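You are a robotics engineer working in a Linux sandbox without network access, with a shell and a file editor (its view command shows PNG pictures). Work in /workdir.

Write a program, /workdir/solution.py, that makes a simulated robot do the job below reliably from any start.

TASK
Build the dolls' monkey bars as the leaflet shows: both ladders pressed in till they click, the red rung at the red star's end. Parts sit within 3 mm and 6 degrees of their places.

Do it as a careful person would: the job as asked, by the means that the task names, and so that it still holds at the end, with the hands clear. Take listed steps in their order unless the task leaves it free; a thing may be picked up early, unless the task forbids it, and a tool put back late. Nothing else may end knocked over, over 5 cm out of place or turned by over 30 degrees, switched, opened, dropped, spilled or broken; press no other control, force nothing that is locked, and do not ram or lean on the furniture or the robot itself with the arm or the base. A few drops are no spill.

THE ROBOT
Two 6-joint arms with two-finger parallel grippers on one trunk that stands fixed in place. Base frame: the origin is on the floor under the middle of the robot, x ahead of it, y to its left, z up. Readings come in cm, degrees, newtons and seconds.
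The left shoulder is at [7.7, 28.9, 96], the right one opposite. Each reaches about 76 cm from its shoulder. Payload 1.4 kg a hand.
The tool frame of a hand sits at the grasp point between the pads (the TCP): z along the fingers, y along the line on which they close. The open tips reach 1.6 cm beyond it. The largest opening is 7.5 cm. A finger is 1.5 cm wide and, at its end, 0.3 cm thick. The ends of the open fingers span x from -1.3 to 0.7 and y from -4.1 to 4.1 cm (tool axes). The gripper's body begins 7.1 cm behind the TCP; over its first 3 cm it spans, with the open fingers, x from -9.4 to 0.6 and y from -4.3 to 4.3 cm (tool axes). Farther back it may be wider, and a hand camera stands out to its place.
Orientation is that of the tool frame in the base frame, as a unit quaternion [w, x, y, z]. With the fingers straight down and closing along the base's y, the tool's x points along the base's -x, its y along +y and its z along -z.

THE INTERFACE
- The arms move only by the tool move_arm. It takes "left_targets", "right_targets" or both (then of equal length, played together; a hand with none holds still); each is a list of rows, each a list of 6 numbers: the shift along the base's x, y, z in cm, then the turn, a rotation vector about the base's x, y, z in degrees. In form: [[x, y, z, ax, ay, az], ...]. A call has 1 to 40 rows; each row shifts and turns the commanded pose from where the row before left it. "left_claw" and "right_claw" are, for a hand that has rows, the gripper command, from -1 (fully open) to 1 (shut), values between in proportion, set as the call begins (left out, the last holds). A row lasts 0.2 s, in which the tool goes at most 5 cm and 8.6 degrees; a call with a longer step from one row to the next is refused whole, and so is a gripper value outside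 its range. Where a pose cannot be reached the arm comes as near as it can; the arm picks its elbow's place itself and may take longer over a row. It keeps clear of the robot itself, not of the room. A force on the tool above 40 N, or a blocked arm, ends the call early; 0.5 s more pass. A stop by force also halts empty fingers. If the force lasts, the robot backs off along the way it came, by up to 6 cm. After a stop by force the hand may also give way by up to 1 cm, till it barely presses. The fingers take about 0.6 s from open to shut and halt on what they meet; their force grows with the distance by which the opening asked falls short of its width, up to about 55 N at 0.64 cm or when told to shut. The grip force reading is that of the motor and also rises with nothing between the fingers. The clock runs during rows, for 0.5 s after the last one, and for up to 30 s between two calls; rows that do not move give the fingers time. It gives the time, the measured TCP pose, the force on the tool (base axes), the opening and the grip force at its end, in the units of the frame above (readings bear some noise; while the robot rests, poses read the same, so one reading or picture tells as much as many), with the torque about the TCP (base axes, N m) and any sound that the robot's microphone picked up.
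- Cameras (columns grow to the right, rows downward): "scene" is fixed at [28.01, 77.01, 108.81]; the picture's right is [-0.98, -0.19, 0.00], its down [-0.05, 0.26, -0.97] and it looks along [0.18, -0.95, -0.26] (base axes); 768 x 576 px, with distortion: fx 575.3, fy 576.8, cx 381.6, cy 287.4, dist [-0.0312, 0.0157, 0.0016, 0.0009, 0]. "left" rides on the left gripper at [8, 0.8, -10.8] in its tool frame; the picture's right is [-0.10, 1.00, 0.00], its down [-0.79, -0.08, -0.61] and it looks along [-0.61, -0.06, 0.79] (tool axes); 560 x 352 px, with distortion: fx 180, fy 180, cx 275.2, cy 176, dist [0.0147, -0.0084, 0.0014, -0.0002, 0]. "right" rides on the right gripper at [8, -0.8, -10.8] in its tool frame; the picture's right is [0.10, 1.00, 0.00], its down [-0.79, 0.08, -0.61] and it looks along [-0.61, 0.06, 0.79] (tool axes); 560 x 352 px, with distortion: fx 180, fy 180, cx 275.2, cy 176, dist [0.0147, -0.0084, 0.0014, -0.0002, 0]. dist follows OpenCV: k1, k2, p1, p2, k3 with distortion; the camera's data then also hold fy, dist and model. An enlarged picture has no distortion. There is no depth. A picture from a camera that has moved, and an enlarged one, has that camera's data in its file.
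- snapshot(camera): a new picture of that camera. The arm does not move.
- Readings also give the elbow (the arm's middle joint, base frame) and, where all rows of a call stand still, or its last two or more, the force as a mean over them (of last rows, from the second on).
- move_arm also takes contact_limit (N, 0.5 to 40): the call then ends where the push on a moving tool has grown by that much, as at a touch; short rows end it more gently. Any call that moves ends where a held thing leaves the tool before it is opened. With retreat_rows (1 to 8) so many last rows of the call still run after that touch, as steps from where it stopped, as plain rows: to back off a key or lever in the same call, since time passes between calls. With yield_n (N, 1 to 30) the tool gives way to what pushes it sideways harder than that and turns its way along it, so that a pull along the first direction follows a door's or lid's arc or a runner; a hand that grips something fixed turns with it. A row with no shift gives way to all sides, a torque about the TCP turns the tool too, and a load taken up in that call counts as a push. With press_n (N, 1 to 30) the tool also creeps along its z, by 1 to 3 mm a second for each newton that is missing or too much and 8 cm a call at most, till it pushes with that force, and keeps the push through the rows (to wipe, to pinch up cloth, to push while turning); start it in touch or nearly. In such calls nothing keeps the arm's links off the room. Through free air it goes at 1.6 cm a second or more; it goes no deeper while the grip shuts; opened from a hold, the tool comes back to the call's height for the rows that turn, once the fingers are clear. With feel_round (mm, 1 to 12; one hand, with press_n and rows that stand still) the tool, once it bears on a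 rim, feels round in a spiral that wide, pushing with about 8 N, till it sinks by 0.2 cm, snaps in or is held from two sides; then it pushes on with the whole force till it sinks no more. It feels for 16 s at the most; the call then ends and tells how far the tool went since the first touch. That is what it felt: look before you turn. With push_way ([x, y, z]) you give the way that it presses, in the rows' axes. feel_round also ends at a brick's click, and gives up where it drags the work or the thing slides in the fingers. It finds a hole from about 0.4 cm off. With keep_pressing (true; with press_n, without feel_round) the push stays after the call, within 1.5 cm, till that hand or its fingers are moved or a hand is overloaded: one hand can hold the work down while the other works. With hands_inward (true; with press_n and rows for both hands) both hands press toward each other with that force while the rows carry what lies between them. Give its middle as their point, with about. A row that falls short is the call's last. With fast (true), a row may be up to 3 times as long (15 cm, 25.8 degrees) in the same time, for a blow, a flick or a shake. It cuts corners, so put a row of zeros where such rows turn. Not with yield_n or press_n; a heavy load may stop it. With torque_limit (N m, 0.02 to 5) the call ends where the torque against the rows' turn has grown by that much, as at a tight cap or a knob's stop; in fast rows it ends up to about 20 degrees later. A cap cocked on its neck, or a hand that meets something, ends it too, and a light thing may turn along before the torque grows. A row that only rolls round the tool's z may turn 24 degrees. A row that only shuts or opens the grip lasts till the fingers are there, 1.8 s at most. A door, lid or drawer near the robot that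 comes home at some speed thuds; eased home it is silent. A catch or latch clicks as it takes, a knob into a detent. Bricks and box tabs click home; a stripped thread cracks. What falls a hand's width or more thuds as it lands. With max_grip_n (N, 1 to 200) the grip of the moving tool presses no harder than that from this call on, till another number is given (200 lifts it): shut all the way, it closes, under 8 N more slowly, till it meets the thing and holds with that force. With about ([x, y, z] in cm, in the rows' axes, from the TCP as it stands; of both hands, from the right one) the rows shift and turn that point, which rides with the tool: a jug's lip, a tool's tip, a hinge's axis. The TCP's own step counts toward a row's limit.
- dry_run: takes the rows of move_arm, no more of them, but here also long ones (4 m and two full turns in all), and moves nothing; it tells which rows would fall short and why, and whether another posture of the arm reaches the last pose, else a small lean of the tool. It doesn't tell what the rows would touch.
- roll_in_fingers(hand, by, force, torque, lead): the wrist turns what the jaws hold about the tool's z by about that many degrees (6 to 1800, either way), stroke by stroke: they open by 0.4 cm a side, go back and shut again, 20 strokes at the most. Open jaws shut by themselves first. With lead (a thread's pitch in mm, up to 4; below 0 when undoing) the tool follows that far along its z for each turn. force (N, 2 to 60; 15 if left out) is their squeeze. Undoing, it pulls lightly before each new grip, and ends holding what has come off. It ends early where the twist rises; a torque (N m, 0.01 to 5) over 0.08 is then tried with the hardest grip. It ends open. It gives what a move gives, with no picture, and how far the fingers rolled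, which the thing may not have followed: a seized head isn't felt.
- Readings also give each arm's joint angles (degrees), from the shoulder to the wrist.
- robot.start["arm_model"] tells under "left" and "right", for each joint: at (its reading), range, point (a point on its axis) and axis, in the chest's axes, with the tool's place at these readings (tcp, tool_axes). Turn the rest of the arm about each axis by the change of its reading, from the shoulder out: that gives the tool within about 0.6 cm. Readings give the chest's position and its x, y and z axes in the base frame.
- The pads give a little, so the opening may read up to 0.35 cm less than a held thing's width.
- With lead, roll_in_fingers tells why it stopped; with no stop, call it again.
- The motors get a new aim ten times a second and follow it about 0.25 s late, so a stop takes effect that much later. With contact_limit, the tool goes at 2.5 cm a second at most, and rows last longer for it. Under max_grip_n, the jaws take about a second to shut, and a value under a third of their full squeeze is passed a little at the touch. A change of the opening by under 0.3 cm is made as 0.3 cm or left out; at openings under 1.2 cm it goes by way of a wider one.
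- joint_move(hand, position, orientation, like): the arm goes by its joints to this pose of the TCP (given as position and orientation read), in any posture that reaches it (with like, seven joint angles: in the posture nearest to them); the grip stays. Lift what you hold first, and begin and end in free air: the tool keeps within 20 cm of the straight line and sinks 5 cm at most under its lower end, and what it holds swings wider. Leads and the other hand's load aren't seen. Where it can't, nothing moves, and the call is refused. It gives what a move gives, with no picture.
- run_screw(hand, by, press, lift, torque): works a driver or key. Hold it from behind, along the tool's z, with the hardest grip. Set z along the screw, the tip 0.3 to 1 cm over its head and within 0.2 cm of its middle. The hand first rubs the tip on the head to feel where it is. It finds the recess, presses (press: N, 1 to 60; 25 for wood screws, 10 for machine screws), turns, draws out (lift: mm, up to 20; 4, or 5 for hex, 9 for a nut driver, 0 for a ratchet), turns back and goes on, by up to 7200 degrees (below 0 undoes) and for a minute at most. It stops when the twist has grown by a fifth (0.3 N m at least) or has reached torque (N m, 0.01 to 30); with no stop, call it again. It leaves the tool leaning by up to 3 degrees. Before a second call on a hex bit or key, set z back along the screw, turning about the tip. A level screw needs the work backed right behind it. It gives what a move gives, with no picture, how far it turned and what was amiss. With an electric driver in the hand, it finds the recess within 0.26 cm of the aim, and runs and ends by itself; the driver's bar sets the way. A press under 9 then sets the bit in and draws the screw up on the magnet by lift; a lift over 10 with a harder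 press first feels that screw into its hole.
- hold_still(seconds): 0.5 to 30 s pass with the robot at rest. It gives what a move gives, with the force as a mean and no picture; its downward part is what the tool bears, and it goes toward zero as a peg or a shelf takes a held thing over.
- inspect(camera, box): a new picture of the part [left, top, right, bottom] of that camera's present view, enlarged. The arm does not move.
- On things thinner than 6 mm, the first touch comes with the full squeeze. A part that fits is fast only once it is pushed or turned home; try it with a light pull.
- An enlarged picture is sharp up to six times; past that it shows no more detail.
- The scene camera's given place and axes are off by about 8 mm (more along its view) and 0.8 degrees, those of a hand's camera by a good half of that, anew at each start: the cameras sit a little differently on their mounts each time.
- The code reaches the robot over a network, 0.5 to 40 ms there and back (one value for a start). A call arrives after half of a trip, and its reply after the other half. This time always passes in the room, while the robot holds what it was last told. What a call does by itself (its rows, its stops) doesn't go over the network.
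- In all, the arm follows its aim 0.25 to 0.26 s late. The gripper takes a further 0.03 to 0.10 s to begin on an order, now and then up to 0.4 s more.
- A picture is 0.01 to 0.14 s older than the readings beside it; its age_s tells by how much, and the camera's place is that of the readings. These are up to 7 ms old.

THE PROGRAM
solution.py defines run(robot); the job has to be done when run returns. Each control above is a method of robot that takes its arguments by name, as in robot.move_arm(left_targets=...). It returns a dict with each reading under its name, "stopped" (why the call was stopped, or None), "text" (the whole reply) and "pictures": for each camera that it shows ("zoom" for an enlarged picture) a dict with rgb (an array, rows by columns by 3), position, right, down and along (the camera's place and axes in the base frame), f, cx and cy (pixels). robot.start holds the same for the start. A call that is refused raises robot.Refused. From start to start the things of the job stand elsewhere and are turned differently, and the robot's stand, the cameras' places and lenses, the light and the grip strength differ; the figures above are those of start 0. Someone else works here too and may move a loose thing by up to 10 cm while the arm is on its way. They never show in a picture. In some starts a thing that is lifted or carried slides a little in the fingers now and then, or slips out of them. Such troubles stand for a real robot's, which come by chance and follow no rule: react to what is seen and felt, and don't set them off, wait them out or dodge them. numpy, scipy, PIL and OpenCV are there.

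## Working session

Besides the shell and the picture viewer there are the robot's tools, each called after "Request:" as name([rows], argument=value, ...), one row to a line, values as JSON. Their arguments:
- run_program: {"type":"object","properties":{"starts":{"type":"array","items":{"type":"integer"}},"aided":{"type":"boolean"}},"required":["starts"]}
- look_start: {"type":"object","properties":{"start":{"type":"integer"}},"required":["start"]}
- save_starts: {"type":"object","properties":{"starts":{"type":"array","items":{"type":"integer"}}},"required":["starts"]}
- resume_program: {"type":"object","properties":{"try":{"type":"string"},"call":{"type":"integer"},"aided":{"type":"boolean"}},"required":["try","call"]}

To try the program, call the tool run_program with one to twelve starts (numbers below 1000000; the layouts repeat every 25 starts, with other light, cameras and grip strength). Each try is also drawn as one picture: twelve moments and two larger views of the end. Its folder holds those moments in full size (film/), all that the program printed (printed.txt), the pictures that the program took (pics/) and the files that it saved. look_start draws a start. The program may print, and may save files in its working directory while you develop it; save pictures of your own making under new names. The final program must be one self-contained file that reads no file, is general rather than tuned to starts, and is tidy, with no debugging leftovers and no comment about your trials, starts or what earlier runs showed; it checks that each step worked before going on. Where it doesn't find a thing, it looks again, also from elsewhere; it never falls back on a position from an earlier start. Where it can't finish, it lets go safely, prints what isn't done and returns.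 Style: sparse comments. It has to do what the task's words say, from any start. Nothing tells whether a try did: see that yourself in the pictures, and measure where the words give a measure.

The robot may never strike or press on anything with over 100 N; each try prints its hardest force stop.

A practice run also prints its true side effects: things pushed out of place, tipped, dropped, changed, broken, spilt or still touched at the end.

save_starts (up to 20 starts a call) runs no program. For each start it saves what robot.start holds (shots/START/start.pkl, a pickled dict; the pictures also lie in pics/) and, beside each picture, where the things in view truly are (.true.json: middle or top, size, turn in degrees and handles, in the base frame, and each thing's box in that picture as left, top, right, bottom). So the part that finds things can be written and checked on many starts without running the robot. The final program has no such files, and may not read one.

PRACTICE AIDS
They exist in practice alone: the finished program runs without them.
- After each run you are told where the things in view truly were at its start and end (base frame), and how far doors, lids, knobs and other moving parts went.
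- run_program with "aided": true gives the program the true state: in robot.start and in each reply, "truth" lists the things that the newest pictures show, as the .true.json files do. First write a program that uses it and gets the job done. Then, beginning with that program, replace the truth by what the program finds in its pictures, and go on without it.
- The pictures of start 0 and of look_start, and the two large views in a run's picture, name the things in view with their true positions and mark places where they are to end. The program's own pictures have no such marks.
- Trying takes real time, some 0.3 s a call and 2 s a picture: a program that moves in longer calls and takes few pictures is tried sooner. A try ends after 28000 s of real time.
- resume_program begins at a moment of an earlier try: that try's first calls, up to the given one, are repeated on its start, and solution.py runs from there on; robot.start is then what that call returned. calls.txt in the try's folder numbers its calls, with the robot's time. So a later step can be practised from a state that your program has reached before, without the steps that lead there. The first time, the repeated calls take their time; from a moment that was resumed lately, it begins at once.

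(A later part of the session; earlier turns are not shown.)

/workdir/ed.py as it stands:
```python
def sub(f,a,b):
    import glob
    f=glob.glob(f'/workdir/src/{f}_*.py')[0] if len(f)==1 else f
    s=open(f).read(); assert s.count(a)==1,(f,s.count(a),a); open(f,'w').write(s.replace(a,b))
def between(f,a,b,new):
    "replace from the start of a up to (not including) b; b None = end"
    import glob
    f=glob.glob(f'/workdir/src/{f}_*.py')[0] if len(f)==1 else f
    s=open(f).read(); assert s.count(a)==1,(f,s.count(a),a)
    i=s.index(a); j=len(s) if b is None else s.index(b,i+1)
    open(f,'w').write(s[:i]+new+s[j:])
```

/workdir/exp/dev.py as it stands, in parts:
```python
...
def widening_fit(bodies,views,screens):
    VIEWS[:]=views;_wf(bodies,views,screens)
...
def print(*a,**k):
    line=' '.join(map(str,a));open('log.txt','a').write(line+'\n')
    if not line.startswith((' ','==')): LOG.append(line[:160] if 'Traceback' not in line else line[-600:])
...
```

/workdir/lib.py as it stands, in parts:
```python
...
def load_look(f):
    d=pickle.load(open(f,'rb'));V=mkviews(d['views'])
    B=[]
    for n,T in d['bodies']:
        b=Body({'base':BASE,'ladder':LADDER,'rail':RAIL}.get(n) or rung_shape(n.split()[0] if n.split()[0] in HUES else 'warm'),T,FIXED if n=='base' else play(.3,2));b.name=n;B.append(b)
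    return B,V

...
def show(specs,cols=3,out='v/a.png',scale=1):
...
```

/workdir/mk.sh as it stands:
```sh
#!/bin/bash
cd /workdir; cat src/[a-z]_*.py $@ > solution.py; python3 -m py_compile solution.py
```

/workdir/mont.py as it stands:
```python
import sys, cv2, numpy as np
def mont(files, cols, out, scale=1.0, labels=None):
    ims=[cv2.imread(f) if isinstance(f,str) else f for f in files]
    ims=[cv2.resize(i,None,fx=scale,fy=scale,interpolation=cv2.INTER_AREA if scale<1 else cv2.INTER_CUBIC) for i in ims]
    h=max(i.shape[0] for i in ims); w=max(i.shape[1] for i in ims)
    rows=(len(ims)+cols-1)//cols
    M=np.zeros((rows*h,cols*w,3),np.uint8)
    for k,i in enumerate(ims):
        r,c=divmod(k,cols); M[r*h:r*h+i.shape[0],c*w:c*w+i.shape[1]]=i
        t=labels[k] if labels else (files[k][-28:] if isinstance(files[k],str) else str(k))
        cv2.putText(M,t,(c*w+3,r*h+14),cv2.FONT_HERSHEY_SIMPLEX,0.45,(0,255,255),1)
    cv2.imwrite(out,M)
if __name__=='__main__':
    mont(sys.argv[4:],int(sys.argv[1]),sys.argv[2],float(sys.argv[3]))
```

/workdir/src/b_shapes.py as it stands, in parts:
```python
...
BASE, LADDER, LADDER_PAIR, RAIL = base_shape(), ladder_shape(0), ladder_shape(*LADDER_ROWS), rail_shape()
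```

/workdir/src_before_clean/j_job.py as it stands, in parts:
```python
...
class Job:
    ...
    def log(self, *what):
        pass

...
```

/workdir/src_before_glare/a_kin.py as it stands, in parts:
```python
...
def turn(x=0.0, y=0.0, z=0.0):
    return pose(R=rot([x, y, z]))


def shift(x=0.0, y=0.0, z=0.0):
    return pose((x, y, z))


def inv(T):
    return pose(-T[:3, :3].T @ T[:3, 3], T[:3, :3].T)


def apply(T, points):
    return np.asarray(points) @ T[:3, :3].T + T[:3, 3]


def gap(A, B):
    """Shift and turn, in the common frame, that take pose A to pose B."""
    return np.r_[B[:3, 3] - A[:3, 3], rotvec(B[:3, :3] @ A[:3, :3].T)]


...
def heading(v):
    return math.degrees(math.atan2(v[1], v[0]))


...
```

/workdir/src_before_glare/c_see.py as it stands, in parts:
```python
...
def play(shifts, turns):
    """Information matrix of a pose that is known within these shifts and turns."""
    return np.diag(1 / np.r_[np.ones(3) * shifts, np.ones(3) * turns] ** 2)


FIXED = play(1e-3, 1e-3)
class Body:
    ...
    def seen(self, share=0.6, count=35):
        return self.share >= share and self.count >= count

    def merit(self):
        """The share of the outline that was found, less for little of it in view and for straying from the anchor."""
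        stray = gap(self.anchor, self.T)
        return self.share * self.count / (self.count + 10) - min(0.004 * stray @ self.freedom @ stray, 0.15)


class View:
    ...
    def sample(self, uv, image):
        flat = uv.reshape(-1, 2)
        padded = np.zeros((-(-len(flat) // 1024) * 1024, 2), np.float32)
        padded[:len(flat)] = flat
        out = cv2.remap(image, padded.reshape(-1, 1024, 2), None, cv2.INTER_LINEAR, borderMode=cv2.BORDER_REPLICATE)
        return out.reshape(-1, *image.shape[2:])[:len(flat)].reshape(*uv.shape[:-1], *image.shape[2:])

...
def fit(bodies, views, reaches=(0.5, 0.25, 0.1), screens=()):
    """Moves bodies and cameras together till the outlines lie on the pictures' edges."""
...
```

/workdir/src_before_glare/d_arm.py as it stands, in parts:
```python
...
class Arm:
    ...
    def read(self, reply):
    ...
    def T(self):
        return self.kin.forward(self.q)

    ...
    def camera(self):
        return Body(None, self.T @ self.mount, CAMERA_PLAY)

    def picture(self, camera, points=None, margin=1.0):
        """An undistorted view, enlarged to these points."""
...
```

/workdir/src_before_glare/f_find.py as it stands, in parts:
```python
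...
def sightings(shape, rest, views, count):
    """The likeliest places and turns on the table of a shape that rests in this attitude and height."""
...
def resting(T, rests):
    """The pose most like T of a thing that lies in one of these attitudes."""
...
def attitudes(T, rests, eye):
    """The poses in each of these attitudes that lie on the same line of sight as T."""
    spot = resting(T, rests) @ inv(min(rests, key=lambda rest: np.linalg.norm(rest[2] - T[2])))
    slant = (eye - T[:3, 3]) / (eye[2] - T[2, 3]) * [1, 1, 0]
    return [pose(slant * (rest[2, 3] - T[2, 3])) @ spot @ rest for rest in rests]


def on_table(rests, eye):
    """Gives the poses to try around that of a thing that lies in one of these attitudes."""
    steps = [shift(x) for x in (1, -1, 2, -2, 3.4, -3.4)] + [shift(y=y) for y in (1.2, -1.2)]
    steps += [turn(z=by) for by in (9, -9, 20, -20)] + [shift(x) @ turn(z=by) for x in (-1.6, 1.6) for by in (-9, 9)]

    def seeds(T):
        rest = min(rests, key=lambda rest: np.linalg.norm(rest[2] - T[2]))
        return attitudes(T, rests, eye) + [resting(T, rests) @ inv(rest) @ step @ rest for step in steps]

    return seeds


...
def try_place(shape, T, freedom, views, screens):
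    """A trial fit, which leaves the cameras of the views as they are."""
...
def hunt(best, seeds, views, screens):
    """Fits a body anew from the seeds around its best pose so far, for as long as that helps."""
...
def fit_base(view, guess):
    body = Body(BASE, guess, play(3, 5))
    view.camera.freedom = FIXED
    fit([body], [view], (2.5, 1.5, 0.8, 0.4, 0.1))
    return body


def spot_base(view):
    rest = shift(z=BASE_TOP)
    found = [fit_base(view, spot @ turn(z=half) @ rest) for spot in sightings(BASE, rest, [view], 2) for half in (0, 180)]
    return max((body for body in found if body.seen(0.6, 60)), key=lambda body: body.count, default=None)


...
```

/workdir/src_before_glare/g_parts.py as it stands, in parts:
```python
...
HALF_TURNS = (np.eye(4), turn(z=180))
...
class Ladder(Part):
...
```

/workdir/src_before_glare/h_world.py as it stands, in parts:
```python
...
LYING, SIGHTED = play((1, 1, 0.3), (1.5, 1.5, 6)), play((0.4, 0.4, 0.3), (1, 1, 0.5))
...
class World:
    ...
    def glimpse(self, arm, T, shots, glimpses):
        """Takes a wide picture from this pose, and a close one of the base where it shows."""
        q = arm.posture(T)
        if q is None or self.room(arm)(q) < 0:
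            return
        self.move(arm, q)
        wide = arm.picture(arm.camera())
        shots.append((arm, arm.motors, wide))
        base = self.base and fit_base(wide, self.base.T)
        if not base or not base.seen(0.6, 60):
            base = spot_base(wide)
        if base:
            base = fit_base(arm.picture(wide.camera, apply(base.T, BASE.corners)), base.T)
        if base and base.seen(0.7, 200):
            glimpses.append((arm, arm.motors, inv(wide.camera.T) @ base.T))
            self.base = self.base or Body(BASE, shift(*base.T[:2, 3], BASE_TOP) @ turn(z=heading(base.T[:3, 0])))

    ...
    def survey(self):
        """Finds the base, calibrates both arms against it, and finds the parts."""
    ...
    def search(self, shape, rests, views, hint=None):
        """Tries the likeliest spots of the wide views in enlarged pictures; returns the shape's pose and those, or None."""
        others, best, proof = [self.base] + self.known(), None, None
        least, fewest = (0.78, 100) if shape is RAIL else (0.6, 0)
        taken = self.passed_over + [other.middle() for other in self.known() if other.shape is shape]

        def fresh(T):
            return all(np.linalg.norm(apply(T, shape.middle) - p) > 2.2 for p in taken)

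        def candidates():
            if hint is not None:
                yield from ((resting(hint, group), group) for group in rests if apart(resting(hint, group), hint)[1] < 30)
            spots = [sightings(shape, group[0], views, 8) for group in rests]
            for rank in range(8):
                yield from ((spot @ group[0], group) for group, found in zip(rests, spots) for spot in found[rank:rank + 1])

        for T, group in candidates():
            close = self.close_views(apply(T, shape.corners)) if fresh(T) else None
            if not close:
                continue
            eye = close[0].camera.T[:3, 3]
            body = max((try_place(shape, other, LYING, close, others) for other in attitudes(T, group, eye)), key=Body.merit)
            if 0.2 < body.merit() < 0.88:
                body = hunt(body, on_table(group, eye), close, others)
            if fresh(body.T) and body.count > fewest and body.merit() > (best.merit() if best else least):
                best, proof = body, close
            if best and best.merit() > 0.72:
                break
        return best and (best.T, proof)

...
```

```bash
cd /workdir; cat > t88.py <<'E'
from lib import *
import re,lib,os
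def on_table2(rests, eye):
    steps = [shift(x) for x in (1, -1, 2, -2, 3.4, -3.4)] + [shift(y=y) for y in (1.2, -1.2)]
    steps += [turn(z=by) for by in (9, -9, 20, -20, 33, -33, 90)] + [shift(x) @ turn(z=by) for x in (-1.6, 1.6) for by in (-9, 9)]
    def seeds(T):
        rest = min(rests, key=lambda rest: np.linalg.norm(rest[2] - T[2]))
        return attitudes(T, rests, eye) + [resting(T, rests) @ inv(rest) @ step @ rest for step in steps]
    return seeds
for run in sorted(glob.glob('runs/0[23]*_start*'))[-70:]:
    t=open(run+'/log.txt').read()
    if 'search 1 purple 20 None' not in t: continue
    B,V=load_look(run+'/survey.pkl');s=sightings(LADDER_PAIR,Ladder.rests[0][0],V,1)[0]
    B,C=load_look(f'{run}/search001.pkl');C=C[:2]
    group=Ladder.rests[0][:1];eye=C[0].camera.T[:3,3];t0=time.time()
    a=try_place(LADDER_PAIR,s@group[0],LYING,C,B);t1=time.time()
    b=hunt(a,on_table(group,eye),C,B);t2=time.time();c=hunt(a,on_table2(group,eye),C,B)
    print(run[5:],*[f'{x.merit():.2f} {x.T[:2,3]} {heading(x.T[:3,0])%180:.0f} |' for x in (a,b,c)],f'{t1-t0:.1f} {t2-t1:.0f} {time.time()-t2:.0f}',flush=True)
E
time python3 t88.py
```

```text
024_start18 0.26 [54.15 28.08] 64 | 0.31 [54.22 28.35] 57 | 0.88 [54.25 28.42] 154 | 0.1 4 2
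025_start26 0.18 [67.21 28.34] 10 | 0.91 [65.19 26.97] 157 | 0.91 [65.19 26.97] 157 | 0.1 3 3
025_start33 0.17 [56.2  23.55] 1 | 0.87 [55.86 22.65] 151 | 0.87 [55.86 22.65] 151 | 0.1 4 5
025_start37 0.19 [57.02 25.27] 0 | 0.94 [55.23 24.41] 141 | 0.94 [55.2  24.43] 141 | 0.1 5 3
028_start58 0.17 [56.89 23.83] 7 | 0.90 [56.02 22.76] 151 | 0.90 [56.03 22.84] 151 | 0.1 3 2
029_start58 0.16 [57.7  23.74] 176 | 0.89 [56.02 22.73] 151 | 0.89 [56.02 22.73] 151 | 0.1 3 3
029_start59 0.18 [59.81 23.88] 166 | 0.90 [58.59 23.07] 151 | 0.90 [58.59 23.07] 151 | 0.1 1 1
029_start60 0.19 [56.52 30.1 ] 1 | 0.84 [54.7  29.12] 156 | 0.84 [54.7  29.12] 156 | 0.1 7 7
030_start66 0.32 [51.81 22.06] 162 | 0.88 [52.37 21.61] 151 | 0.88 [52.37 21.61] 151 | 0.1 1 1
031_start73 0.39 [64.58 26.86] 52 | 0.39 [64.58 26.9 ] 52 | 0.94 [64.68 27.03] 148 | 0.1 2 2
031_start76 0.25 [66.39 27.6 ] 175 | 0.89 [65.28 27.09] 157 | 0.89 [65.28 27.09] 157 | 0.1 1 1
032_start83 0.28 [53.77 22.35] 167 | 0.88 [55.63 22.91] 151 | 0.88 [55.63 22.91] 151 | 0.1 3 3
032_start85 0.21 [56.26 29.84] 1 | 0.89 [54.64 28.97] 156 | 0.89 [54.64 28.97] 156 | 0.1 3 3
032_start87 0.30 [54.83 24.09] 58 | 0.33 [55.05 24.49] 51 | 0.91 [55.05 24.43] 141 | 0.1 2 2
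real	1m32.963s
user	1m32.812s
sys	0m0.214s
```

```bash
cd /workdir; cat > p2.py <<'E'
from ed import *
sub('f','''    steps += [turn(z=by) for by in (9, -9, 20, -20)] + [shift(x) @ turn(z=by) for x in (-1.6, 1.6) for by in (-9, 9)]
''','''    steps += [turn(z=by) for by in (9, -9, 20, -20, 33, -33, 90)]
    steps += [shift(x) @ turn(z=by) for x in (-1.6, 1.6) for by in (-9, 9)]
''')
sub('h','if 0.2 < body.merit() < 0.88:','if (0.2 if best else 0.12) < body.merit() < 0.88:')
sub('h','''            base = fit_base(arm.picture(wide.camera, apply(base.T, BASE.corners)), base.T)
''','''            close = arm.picture(wide.camera, apply(base.T, BASE.corners))
            base = max((fit_base(close, base.T @ half) for half in HALF_TURNS), key=lambda body: body.count)
''')
sub('f','''if body.seen(0.6, 60)), key''','''if body.seen(0.5, 60)), key''')
E
PYTHONPATH=. python3 p2.py
cat > t89.py <<'E'
# regression of edge tests: refit saved looks with old and new colour tests
import sys,glob,pickle,random,importlib
import numpy as np
def load(d):
    g={}
    for f in sorted(glob.glob(f'/workdir/{d}/[a-z]_*.py')): exec(compile(open(f).read(),f,'exec'),g)
    src=open('lib.py').read().split('\n',2)[2];exec(src,g);return g
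old,new=load(sys.argv[1]),load('src')
random.seed(1);fs=sorted(glob.glob('runs/03[12]_start*/look*.pkl'));fs=random.sample(fs,260)+sorted(glob.glob('runs/032_start83/look0[01]*.pkl'))[:15]
D=[]
for f in fs:
    d=pickle.load(open(f,'rb'))
    if d.get('part') is None or not d['views']: continue
    r=[]
    for g in (old,new):
        B,V=g['load_look'](f);p=B[d['part']];bs=[p]+([B[0]] if d['what'] in('aim','check') else [])
        g['fit'](bs,V,(.3,.2,.1),[b for b in B if b not in bs]);r.append((p.share,B[0].share,p.T))
    dd=old['apart'](r[0][2],r[1][2]);D.append((r[1][0]-r[0][0],r[1][1]-r[0][1],dd[0]))
    if abs(D[-1][0])>.04 or dd[0]>.06: print(f[5:],d['what'],p.name,np.round([r[0][0],r[1][0],r[0][1],r[1][1],*dd],2))
print(np.mean(D,0),np.percentile(D,[1,50,99],axis=0))
E
time python3 t89.py src_before_glare
```

```text
Traceback (most recent call last):
  File "/workdir/t89.py", line 16, in <module>
    B,V=g['load_look'](f);p=B[d['part']];bs=[p]+([B[0]] if d['what'] in('aim','check') else [])
        ~~~~~~~~~~~~~~^^^
  File "<string>", line 54, in load_look
NameError: name 'pickle' is not defined. Did you forget to import 'pickle'?

real	0m0.568s
user	0m0.702s
sys	0m0.046s
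```

```bash
cd /workdir; grep -n -B8 -A6 "not seen" runs/032_start88/log.txt | cut -c1-170 | head -40;  grep -n -B6 -A4 "missed" runs/032_start77/log.txt | cut -c1-170;  grep -n -B6 -A6 "not home" runs/032_start81/log.txt | cut -c1-170
```

```text
106-  66 check green rung s0.90/142 d [-0.02 -0.   -0.1  -0.61 -0.03 -0.13] off [ 0.17 -0.05  0.01  0.17 -0.03 -0.04] cams 0.95/904/0.2 0.89/598/0.2 
107-== t472 c467 blue rung right cost 0.0 [ 0.59 -0.    1.01] lean 36 w 1.2 spin 0 from [ 46.89 -26.63  75.88] 
108-  67 sight blue rung s0.98/174 d [ 0.01 -0.21  0.04 -0.06  0.32  0.19] cams 0.98/174/0.1 
109-  68 sight blue rung s0.97/148 d [-0.05 -0.01 -0.06 -0.19 -0.2  -0.04] cams 0.97/148/0.0 
110-  69 sight blue rung s0.91/134 d [-0.04 -0.05 -0.09 -0.07 -0.19 -0.04] cams 0.91/134/0.0 
111-   closed 1.09
112-  70 pick blue rung s1.00/94 d [-0.01  0.06 -0.01 -0.18 -0.24  0.09] cams 1.00/94/0.0 
113-  71 aim blue rung s0.54/114 d [0. 0. 0. 0. 0. 0.] off [ 0.02 -0.15  3.37  0.02 -0.11  3.36] cams 0.88/752/0.1 0.44/277/0.6 NOT SEEN
114:blue rung: the held blue rung was not seen
115-  72 go_on blue rung s0.89/84 d [-0.01 -0.    0.03  0.08  0.02  0.12] cams 0.89/84/0.0 
116-== t500 c487 blue rung right cost 0.0 [ 0.57 -0.02  1.07] lean 36 w 1.2 spin 0 from [56.11 -5.96 95.64] 
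117-  73 aim blue rung s0.57/119 d [-0.9   0.02  0.66 -0.09 -0.98  0.07] off [1.04 0.09 2.96 1.05 0.08 2.92] cams 0.91/755/0.2 0.44/283/0.6 
118-  74 aim blue rung s0.54/121 d [0. 0. 0. 0. 0. 0.] off [0.04 0.   1.93 0.04 0.03 1.92] cams 0.87/662/0.2 0.47/291/0.6 NOT SEEN
119:blue rung: the held blue rung was not seen
120-  75 go_on blue rung s0.85/89 d [ 0.88 -0.01 -0.63  0.13  0.84 -0.02] cams 0.85/89/0.2 
121-== t512 c495 blue rung right cost 3.4 [ 0.6  -0.02  1.09] lean 35 w 1.2 spin 0 from [55.17 -5.71 94.42] ('stopover', array([38.  ,  0.  , 74.71]), 45)
122-  76 set_down blue rung s1.00/93 d [ 0.04 -0.   -0.05 -0.    0.2   0.  ] cams 1.00/93/0.0 
123-  77 set_down blue rung s0.97/148 d [ 0.39 -0.35 -0.26 -0.98  0.42  0.34] cams 0.97/148/0.1 
124-== t527 c503 blue rung right cost 1.3 [0.59 0.   1.19] lean 35 w 1.2 spin 0 from [38.47 -0.27 74.73] 
125-  78 sight blue rung s0.98/159 d [ 0.12 -0.03  0.03  0.06  0.34 -0.02] cams 0.98/159/0.1 
49-   !! 230 ['heard: snap']
50-   push 17.0 [-0.29  0.04 -0.79  0.42  0.3  -0.41] [-6.9  2.4 19.6] True
51-== t264 c234 rail right cost 0.2 [-1.7   0.74  1.48] lean 48 w 2.6 spin 0 from [47.46  5.79 74.87] 
52-  21 sight rail s0.98/414 d [0.01 0.06 0.01 0.1  0.09 0.08] cams 0.96/804/0.1 
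53-  22 sight rail s0.96/416 d [-0.01  0.    0.    0.15  0.22  0.04] cams 0.92/705/0.1 
54-   closed 0.0
55:rail: the fingers missed the rail
56-== t290 c252 rail right cost 0.2 [-1.7   0.74  1.48] lean 47 w 2.6 spin 0 from [47.47  5.85 74.89] 
57-  23 sight rail s0.98/437 d [-0.8   1.22 -0.   -0.65 -1.26 -1.88] cams 0.97/979/0.2 
58-  24 sight rail s0.97/410 d [ 0.01  0.   -0.01  0.42  0.8   0.06] cams 0.94/800/0.1 
59-  25 sight rail s0.96/352 d [-0.05 -0.12 -0.01  0.11  0.1   0.12] cams 0.90/607/0.1 
65-  28 aim rail s0.88/900 d [-0.03  0.02 -0.01 -0.19 -0.24  0.02] off [-0.17 -0.11  4.54 -0.23 -0.11  4.47] cams 0.90/1372/0.2 0.88/1516/0.4 
66-  29 aim rail s0.85/962 d [ 0.    0.    0.01  0.13  0.01 -0.1 ] off [-0.11 -0.13  3.02 -0.11 -0.13  2.83] cams 0.90/1416/0.2 0.92/1615/0.4 
67-  30 aim rail s0.85/978 d [ 0.   -0.    0.   -0.06  0.02  0.05] off [ 0.09 -0.02  2.62  0.12 -0.02  2.79] cams 0.89/1382/0.2 0.92/1641/0.4 
68-  31 aim rail s0.84/935 d [-0.01  0.01  0.01 -0.01 -0.01 -0.02] off [-0.09 -0.06  2.43 -0.1  -0.06  2.29] cams 0.88/1363/0.1 0.92/1627/0.4 
69-  32 aim rail s0.87/600 d [ 0.02 -0.    0.01 -0.18  0.36  0.22] off [-0.08  0.07  0.   -0.02  0.07 -0.01] cams 0.93/1160/0.2 0.90/992/0.4 
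70-  33 check rail s0.79/443 d [-0.05  0.17 -0.11  0.99  3.79  0.19] off [-0.22  0.25 -0.29 -0.18  0.25  0.03] cams 0.84/439/0.2 0.90/768/0.4 
71:rail: the rail is not home yet
72-== t351 c345 rail right cost 0.2 [-1.7   0.64  1.57] lean 36 w 2.6 spin 0 from [52.53 -0.03 89.97] 
73-  34 sight rail s0.96/716 d [ 0.05 -0.2   0.13 -0.89 -4.01 -0.17] cams 0.93/1011/0.2 0.92/993/0.2 
74-  35 sight rail s0.98/717 d [-0.   -0.   -0.01  0.01 -0.1   0.06] cams 0.95/1003/0.2 0.92/900/0.2 
75-   closed 2.5
76-  36 aim rail s0.92/1454 d [0.09 0.03 0.05 0.28 0.44 0.08] off [-0.07  0.04  0.03 -0.03  0.04  0.02] cams 0.95/1568/0.1 0.89/1487/0.1 
77-  37 aim rail s0.92/1444 d [-0.   -0.    0.   -0.01  0.07  0.  ] off [-0.07  0.04  0.03 -0.02  0.04  0.02] cams 0.95/1562/0.1 0.89/1490/0.1 
```

```bash
cd /workdir; sed -i 's/    g={}/    g=dict(pickle=pickle,glob=glob)/' t89.py; time python3 t89.py src_before_glare; cat > t85.py <<'E'
from lib import *
show([('032_start88',71,None),('032_start88',73,None),('032_start77',22,None),('032_start77',23,None),('032_start81',33,None)],4)
E
python3 t85.py
```

```text
031_start56/look012.pkl aim ladder [0.96 0.96 0.65 0.64 0.19 0.38]
032_start83/look015.pkl aim ladder [0.8  0.9  0.9  0.93 0.01 0.13]
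032_start83/look009.pkl sight ladder [0.97 0.88 0.   0.   0.11 0.28]
032_start83/look010.pkl sight ladder [0.72 0.93 0.   0.   0.03 0.28]
032_start83/look012.pkl aim ladder [0.72 0.94 0.73 0.88 0.05 0.75]
032_start83/look013.pkl aim ladder [0.75 0.84 0.85 0.92 0.05 0.19]
032_start83/look014.pkl aim ladder [0.7  0.76 0.84 0.91 0.08 0.57]
032_start83/look015.pkl aim ladder [0.8  0.9  0.9  0.93 0.01 0.13]
[0. 0. 0.] [[-0.01 -0.    0.  ]
 [ 0.    0.    0.  ]
 [ 0.1   0.06  0.06]]
real	0m36.934s
user	0m36.544s
sys	0m0.450s
```

View /workdir/v/a.png

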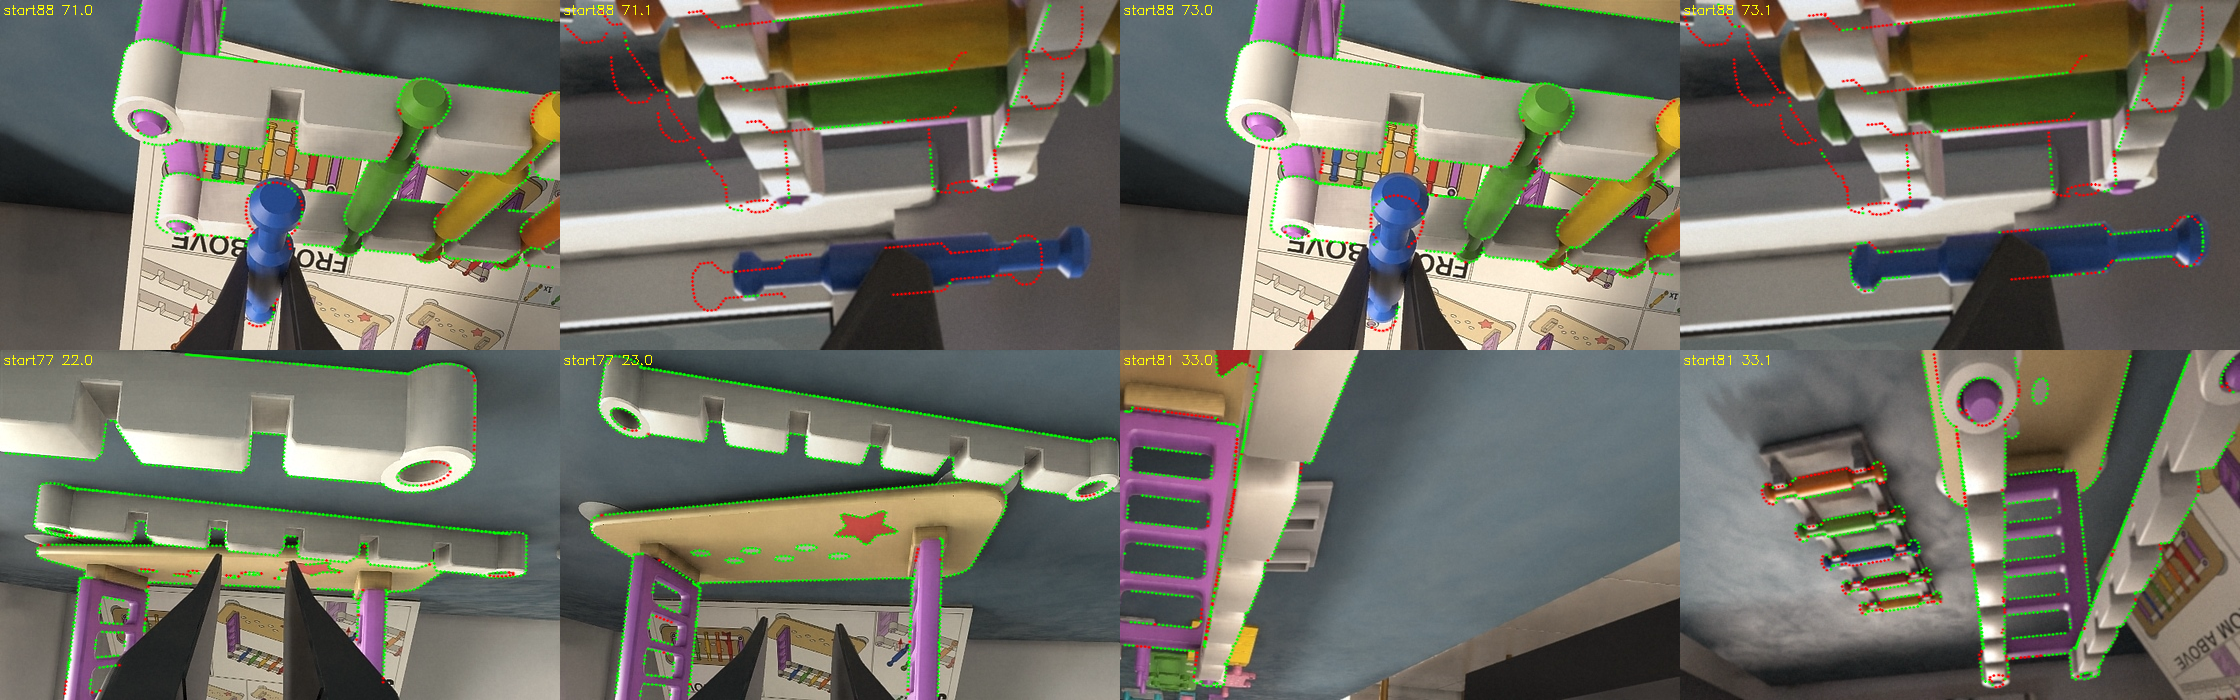

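```bash
cd /workdir; cat > t90.py <<'E'
from lib import *
for n in (64,65,66,71,73,74):
  f=f'runs/032_start88/look{n:03d}.pkl';d=pickle.load(open(f,'rb'));B,V=load_look(f)
  v=V[-1];anchor=d['views'][-1]['anchor'];print(n,'saved',gap(anchor,v.camera.T),anchor[:3,3])
  bs=[b for k,b in enumerate(B) if k!=d['part'] and abs(b.T[0,3]-B[0].T[0,3])<5 and abs(b.T[1,3]-B[0].T[1,3])<12]
  for b in bs: b.freedom=FIXED
  for s in [(0,0),(.7,0),(-.7,0),(0,.7),(0,-.7)]:
    v.camera.anchor=anchor;v.camera.T=anchor@shift(*s);fit(bs,[v],(.5,.25,.1));print('   ',s,round(v.camera.share,2),gap(anchor,v.camera.T))
E
python3 t90.py
```

```text
64 saved [-0.1   0.12 -0.16  0.07  0.05  0.24] [48.62 34.74 98.08]
    (0, 0) 0.84 [-0.09  0.1  -0.17  0.06  0.07  0.24]
    (0.7, 0) 0.39 [ 0.35  0.07 -0.2   0.03  0.07  0.23]
    (-0.7, 0) 0.4 [-0.05  0.09 -0.19  0.05  0.1  -0.18]
    (0, 0.7) 0.25 [-0.   -0.02  0.43 -0.31  0.05  0.15]
    (0, -0.7) 0.84 [-0.09  0.1  -0.17  0.06  0.07  0.25]
65 saved [-0.1   0.07 -0.16  0.1   0.04  0.25] [48.62 34.74 98.08]
    (0, 0) 0.86 [-0.1   0.07 -0.16  0.1   0.03  0.25]
    (0.7, 0) 0.38 [ 0.33  0.03 -0.19  0.07  0.06  0.31]
    (-0.7, 0) 0.43 [ 0.02  0.16 -0.14  0.12  0.12 -0.31]
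    (0, 0.7) 0.27 [-0.08  0.07  0.28 -0.16 -0.16  0.17]
    (0, -0.7) 0.86 [-0.1   0.07 -0.16  0.1   0.03  0.25]
66 saved [-0.12  0.14 -0.16  0.05  0.03  0.28] [48.62 34.74 98.08]
    (0, 0) 0.85 [-0.12  0.13 -0.17  0.05  0.02  0.28]
    (0.7, 0) 0.33 [ 0.34  0.08 -0.2   0.02  0.04  0.27]
    (-0.7, 0) 0.4 [ 0.    0.17 -0.12  0.11  0.07 -0.26]
    (0, 0.7) 0.23 [-0.08  0.1   0.36 -0.19 -0.08  0.19]
    (0, -0.7) 0.86 [-0.12  0.13 -0.17  0.05  0.02  0.28]
71 saved [-0.35  0.06 -0.42  0.39  0.39 -0.12] [56.34 22.63 98.18]
    (0, 0) 0.06 [ 0.05 -0.01  0.01 -0.01 -0.02  0.12]
    (0.7, 0) 0.1 [ 0.24  0.08 -0.15  0.2  -0.05  0.03]
    (-0.7, 0) 0.16 [-0.43  0.06 -0.18  0.27  0.09 -0.38]
    (0, 0.7) 0.15 [-0.07 -0.18  0.5  -0.34  0.11 -0.04]
    (0, -0.7) 0.35 [ 0.04  0.14 -0.39  0.47  0.17  0.07]
73 saved [-0.36  0.14 -0.39  0.44  0.46 -0.15] [56.35 22.63 98.18]
    (0, 0) 0.06 [ 0.02  0.01  0.04  0.   -0.02  0.01]
    (0.7, 0) 0.08 [ 0.2  -0.03 -0.08  0.02 -0.08  0.05]
    (-0.7, 0) 0.18 [-0.41  0.02 -0.21  0.27  0.08 -0.46]
    (0, 0.7) 0.15 [ 0.01 -0.11  0.43 -0.5   0.14 -0.08]
    (0, -0.7) 0.35 [ 0.05  0.05 -0.41  0.55  0.18  0.03]
74 saved [-0.32 -0.17 -0.53  0.34  0.33 -0.16] [56.34 22.63 98.18]
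    (0, 0) 0.08 [ 0.    0.   -0.08  0.12  0.02 -0.01]
    (0.7, 0) 0.13 [ 0.27  0.   -0.18  0.28 -0.06  0.19]
    (-0.7, 0) 0.16 [-0.41  0.05 -0.2   0.23  0.1  -0.48]
    (0, 0.7) 0.15 [-0.07 -0.08  0.43 -0.4  -0.03 -0.04]
    (0, -0.7) 0.36 [ 0.02  0.12 -0.43  0.36  0.23  0.18]
```

```bash
cd /workdir; cat > t90.py <<'E'
from lib import *
for n in (71,):
  f=f'runs/032_start88/look{n:03d}.pkl';d=pickle.load(open(f,'rb'));B,V=load_look(f)
  v=V[-1];anchor=d['views'][-1]['anchor'];print(n,'saved',gap(anchor,v.camera.T),anchor)
  bs=[b for k,b in enumerate(B) if k!=d['part'] and abs(b.T[0,3]-B[0].T[0,3])<5 and abs(b.T[1,3]-B[0].T[1,3])<12]
  for b in bs: b.freedom=FIXED
  T0=v.camera.T;v.camera.freedom=play(.5,2)
  for s in [(0,0),(.7,0),(-.7,0),(-1.2,0),(0,.7),(0,-.7)]:
    v.camera.anchor=anchor;v.camera.T=T0@shift(*s);fit(bs,[v],(.5,.25,.1));print('   ',s,round(v.camera.share,2),gap(anchor,v.camera.T),gap(np.eye(4),inv(anchor)@v.camera.T))
E
python3 t90.py; sed -n '478,490p' runs/032_start88/calls.txt; cat runs/032_start88/printed.txt | tail -5; grep -h " aim " runs/03[012]*/log.txt | python3 -c "
import sys,re,numpy as np
a=np.array([[float(x) for x in m] for l in sys.stdin for m in re.findall(r'(\d\.\d\d)/(\d+)/(\d\.\d)',l)])
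print(len(a),np.percentile(a[:,0],[.1,.5,1,5,50]),np.percentile(a[:,2],[50,90,99,99.9]))"
```

```text
71 saved [-0.35  0.06 -0.42  0.39  0.39 -0.12] [[ 0.99 -0.08 -0.06 56.34]
 [-0.05  0.11 -0.99 22.63]
 [ 0.09  0.99  0.11 98.18]
 [ 0.    0.    0.    1.  ]]
    (0, 0) 0.36 [-0.4   0.31 -0.18  0.8   0.79  0.06] [-0.43 -0.11 -0.3   0.77  0.08 -0.82]
    (0.7, 0) 0.32 [ 0.4   0.08 -0.38  0.52  0.54 -0.11] [ 0.36 -0.41 -0.14  0.48 -0.09 -0.58]
    (-0.7, 0) 0.79 [-1.29 -0.33 -0.65  0.17  0.74 -0.24] [-1.32 -0.57  0.33  0.12 -0.17 -0.77]
    (-1.2, 0) 0.81 [-1.3  -0.33 -0.65  0.16  0.7  -0.24] [-1.33 -0.58  0.33  0.11 -0.17 -0.73]
    (0, 0.7) 0.13 [-0.05  0.11 -0.11  0.13  0.5  -0.96] [-0.07 -0.09 -0.12  0.02 -0.91 -0.6 ]
    (0, -0.7) 0.13 [-0.2  -0.03 -0.32  2.21 -0.61 -0.28] [-0.23 -0.31  0.    2.2  -0.53  0.45]
478 485.5 s move_arm
479 487.0 s move_arm
480 488.5 s move_arm
481 488.6 s inspect
482 491.8 s move_arm
483 494.0 s move_arm
484 494.0 s inspect
485 494.0 s inspect
486 500.4 s move_arm
487 500.4 s inspect
488 501.4 s move_arm
489 501.4 s inspect
490 501.4 s inspect
blue rung: the held blue rung was not seen
blue rung: the held blue rung was not seen
Done.
2094 [0.49046 0.75    0.81    0.87    0.94   ] [0.2 0.3 0.5 0.9]
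```

```bash
cd /workdir; cat > p3.py <<'E'
from ed import *
between('c','def widening_fit',None,'''def widening_fit(bodies, views, screens):
    """Fits with ever wider reach, then from shifted cameras, till the first body and the cameras agree with the pictures."""
    cameras = list(dict.fromkeys(view.camera for view in views))
    start, results = {node: node.T for node in bodies + cameras}, []

    def attempt(poses, reaches):
        for node, T in poses.items():
            node.T = T
        fit(bodies, views, reaches, screens)
        merits = [bodies[0].merit()] + [camera.merit() for camera in cameras if camera.count]
        results.append((np.mean(merits), {node: dict(vars(node)) for node in poses}))
        for node, state in max(results, key=lambda result: result[0])[1].items():
            vars(node).update(state)
        return min(merits) > 0.85

    for reaches in ((0.3, 0.2, 0.1), (0.8, 0.4, 0.2, 0.1), (1.6, 1.0, 0.6, 0.3, 0.1)):
        if attempt(start, reaches):
            return
    for camera, step in itertools.product(cameras, ((0.9, 0), (-0.9, 0), (0, 0.9), (0, -0.9))):
        if len(bodies) > 1 and camera.count and camera.share < 0.65:
            attempt({**start, camera: camera.T @ shift(*step)}, (0.6, 0.3, 0.2, 0.1))
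''')
E
PYTHONPATH=. python3 p3.py; cat > t90.py <<'E'
from lib import *
for n in (71,73,74):
  f=f'runs/032_start88/look{n:03d}.pkl';d=pickle.load(open(f,'rb'));B,V=load_look(f)
  for v,w in zip(V,d['views']): v.camera.T=v.camera.anchor=w['anchor']
  p=B[d['part']];p.freedom=play(.6,2)
  bs=[b for b in B if b is not p]
  for b in bs[1:]: b.freedom=play(.12,1)
  t=time.time();widening_fit([p]+bs,V,[]);print(n,p.share,[(v.camera.share,gap(v.camera.anchor,v.camera.T)) for v in V],time.time()-t)
E
python3 t90.py; ./mk.sh exp/dev.py; wc -l solution.py
```

```text
71 0.7633928571428571 [(np.float64(0.9479905437352246), array([-0.04,  0.07, -0.08,  0.08,  0.05, -0.08])), (np.float64(0.8380634390651085), array([-1.18, -0.3 , -0.63,  0.13,  0.76, -0.41]))] 1.543529987335205
73 0.8088888888888889 [(np.float64(0.9493521790341578), array([-0.04,  0.03, -0.13, -0.02,  0.12, -0.07])), (np.float64(0.8501628664495114), array([-1.18, -0.29, -0.63,  0.2 ,  0.76, -0.43]))] 1.5655932426452637
74 0.6763485477178424 [(np.float64(0.9410994764397905), array([-0.07,  0.01, -0.15,  0.16,  0.01,  0.04])), (np.float64(0.8311036789297659), array([-1.12, -0.2 , -0.55,  0.23,  0.58, -0.61]))] 1.5293734073638916
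2114 solution.py
```

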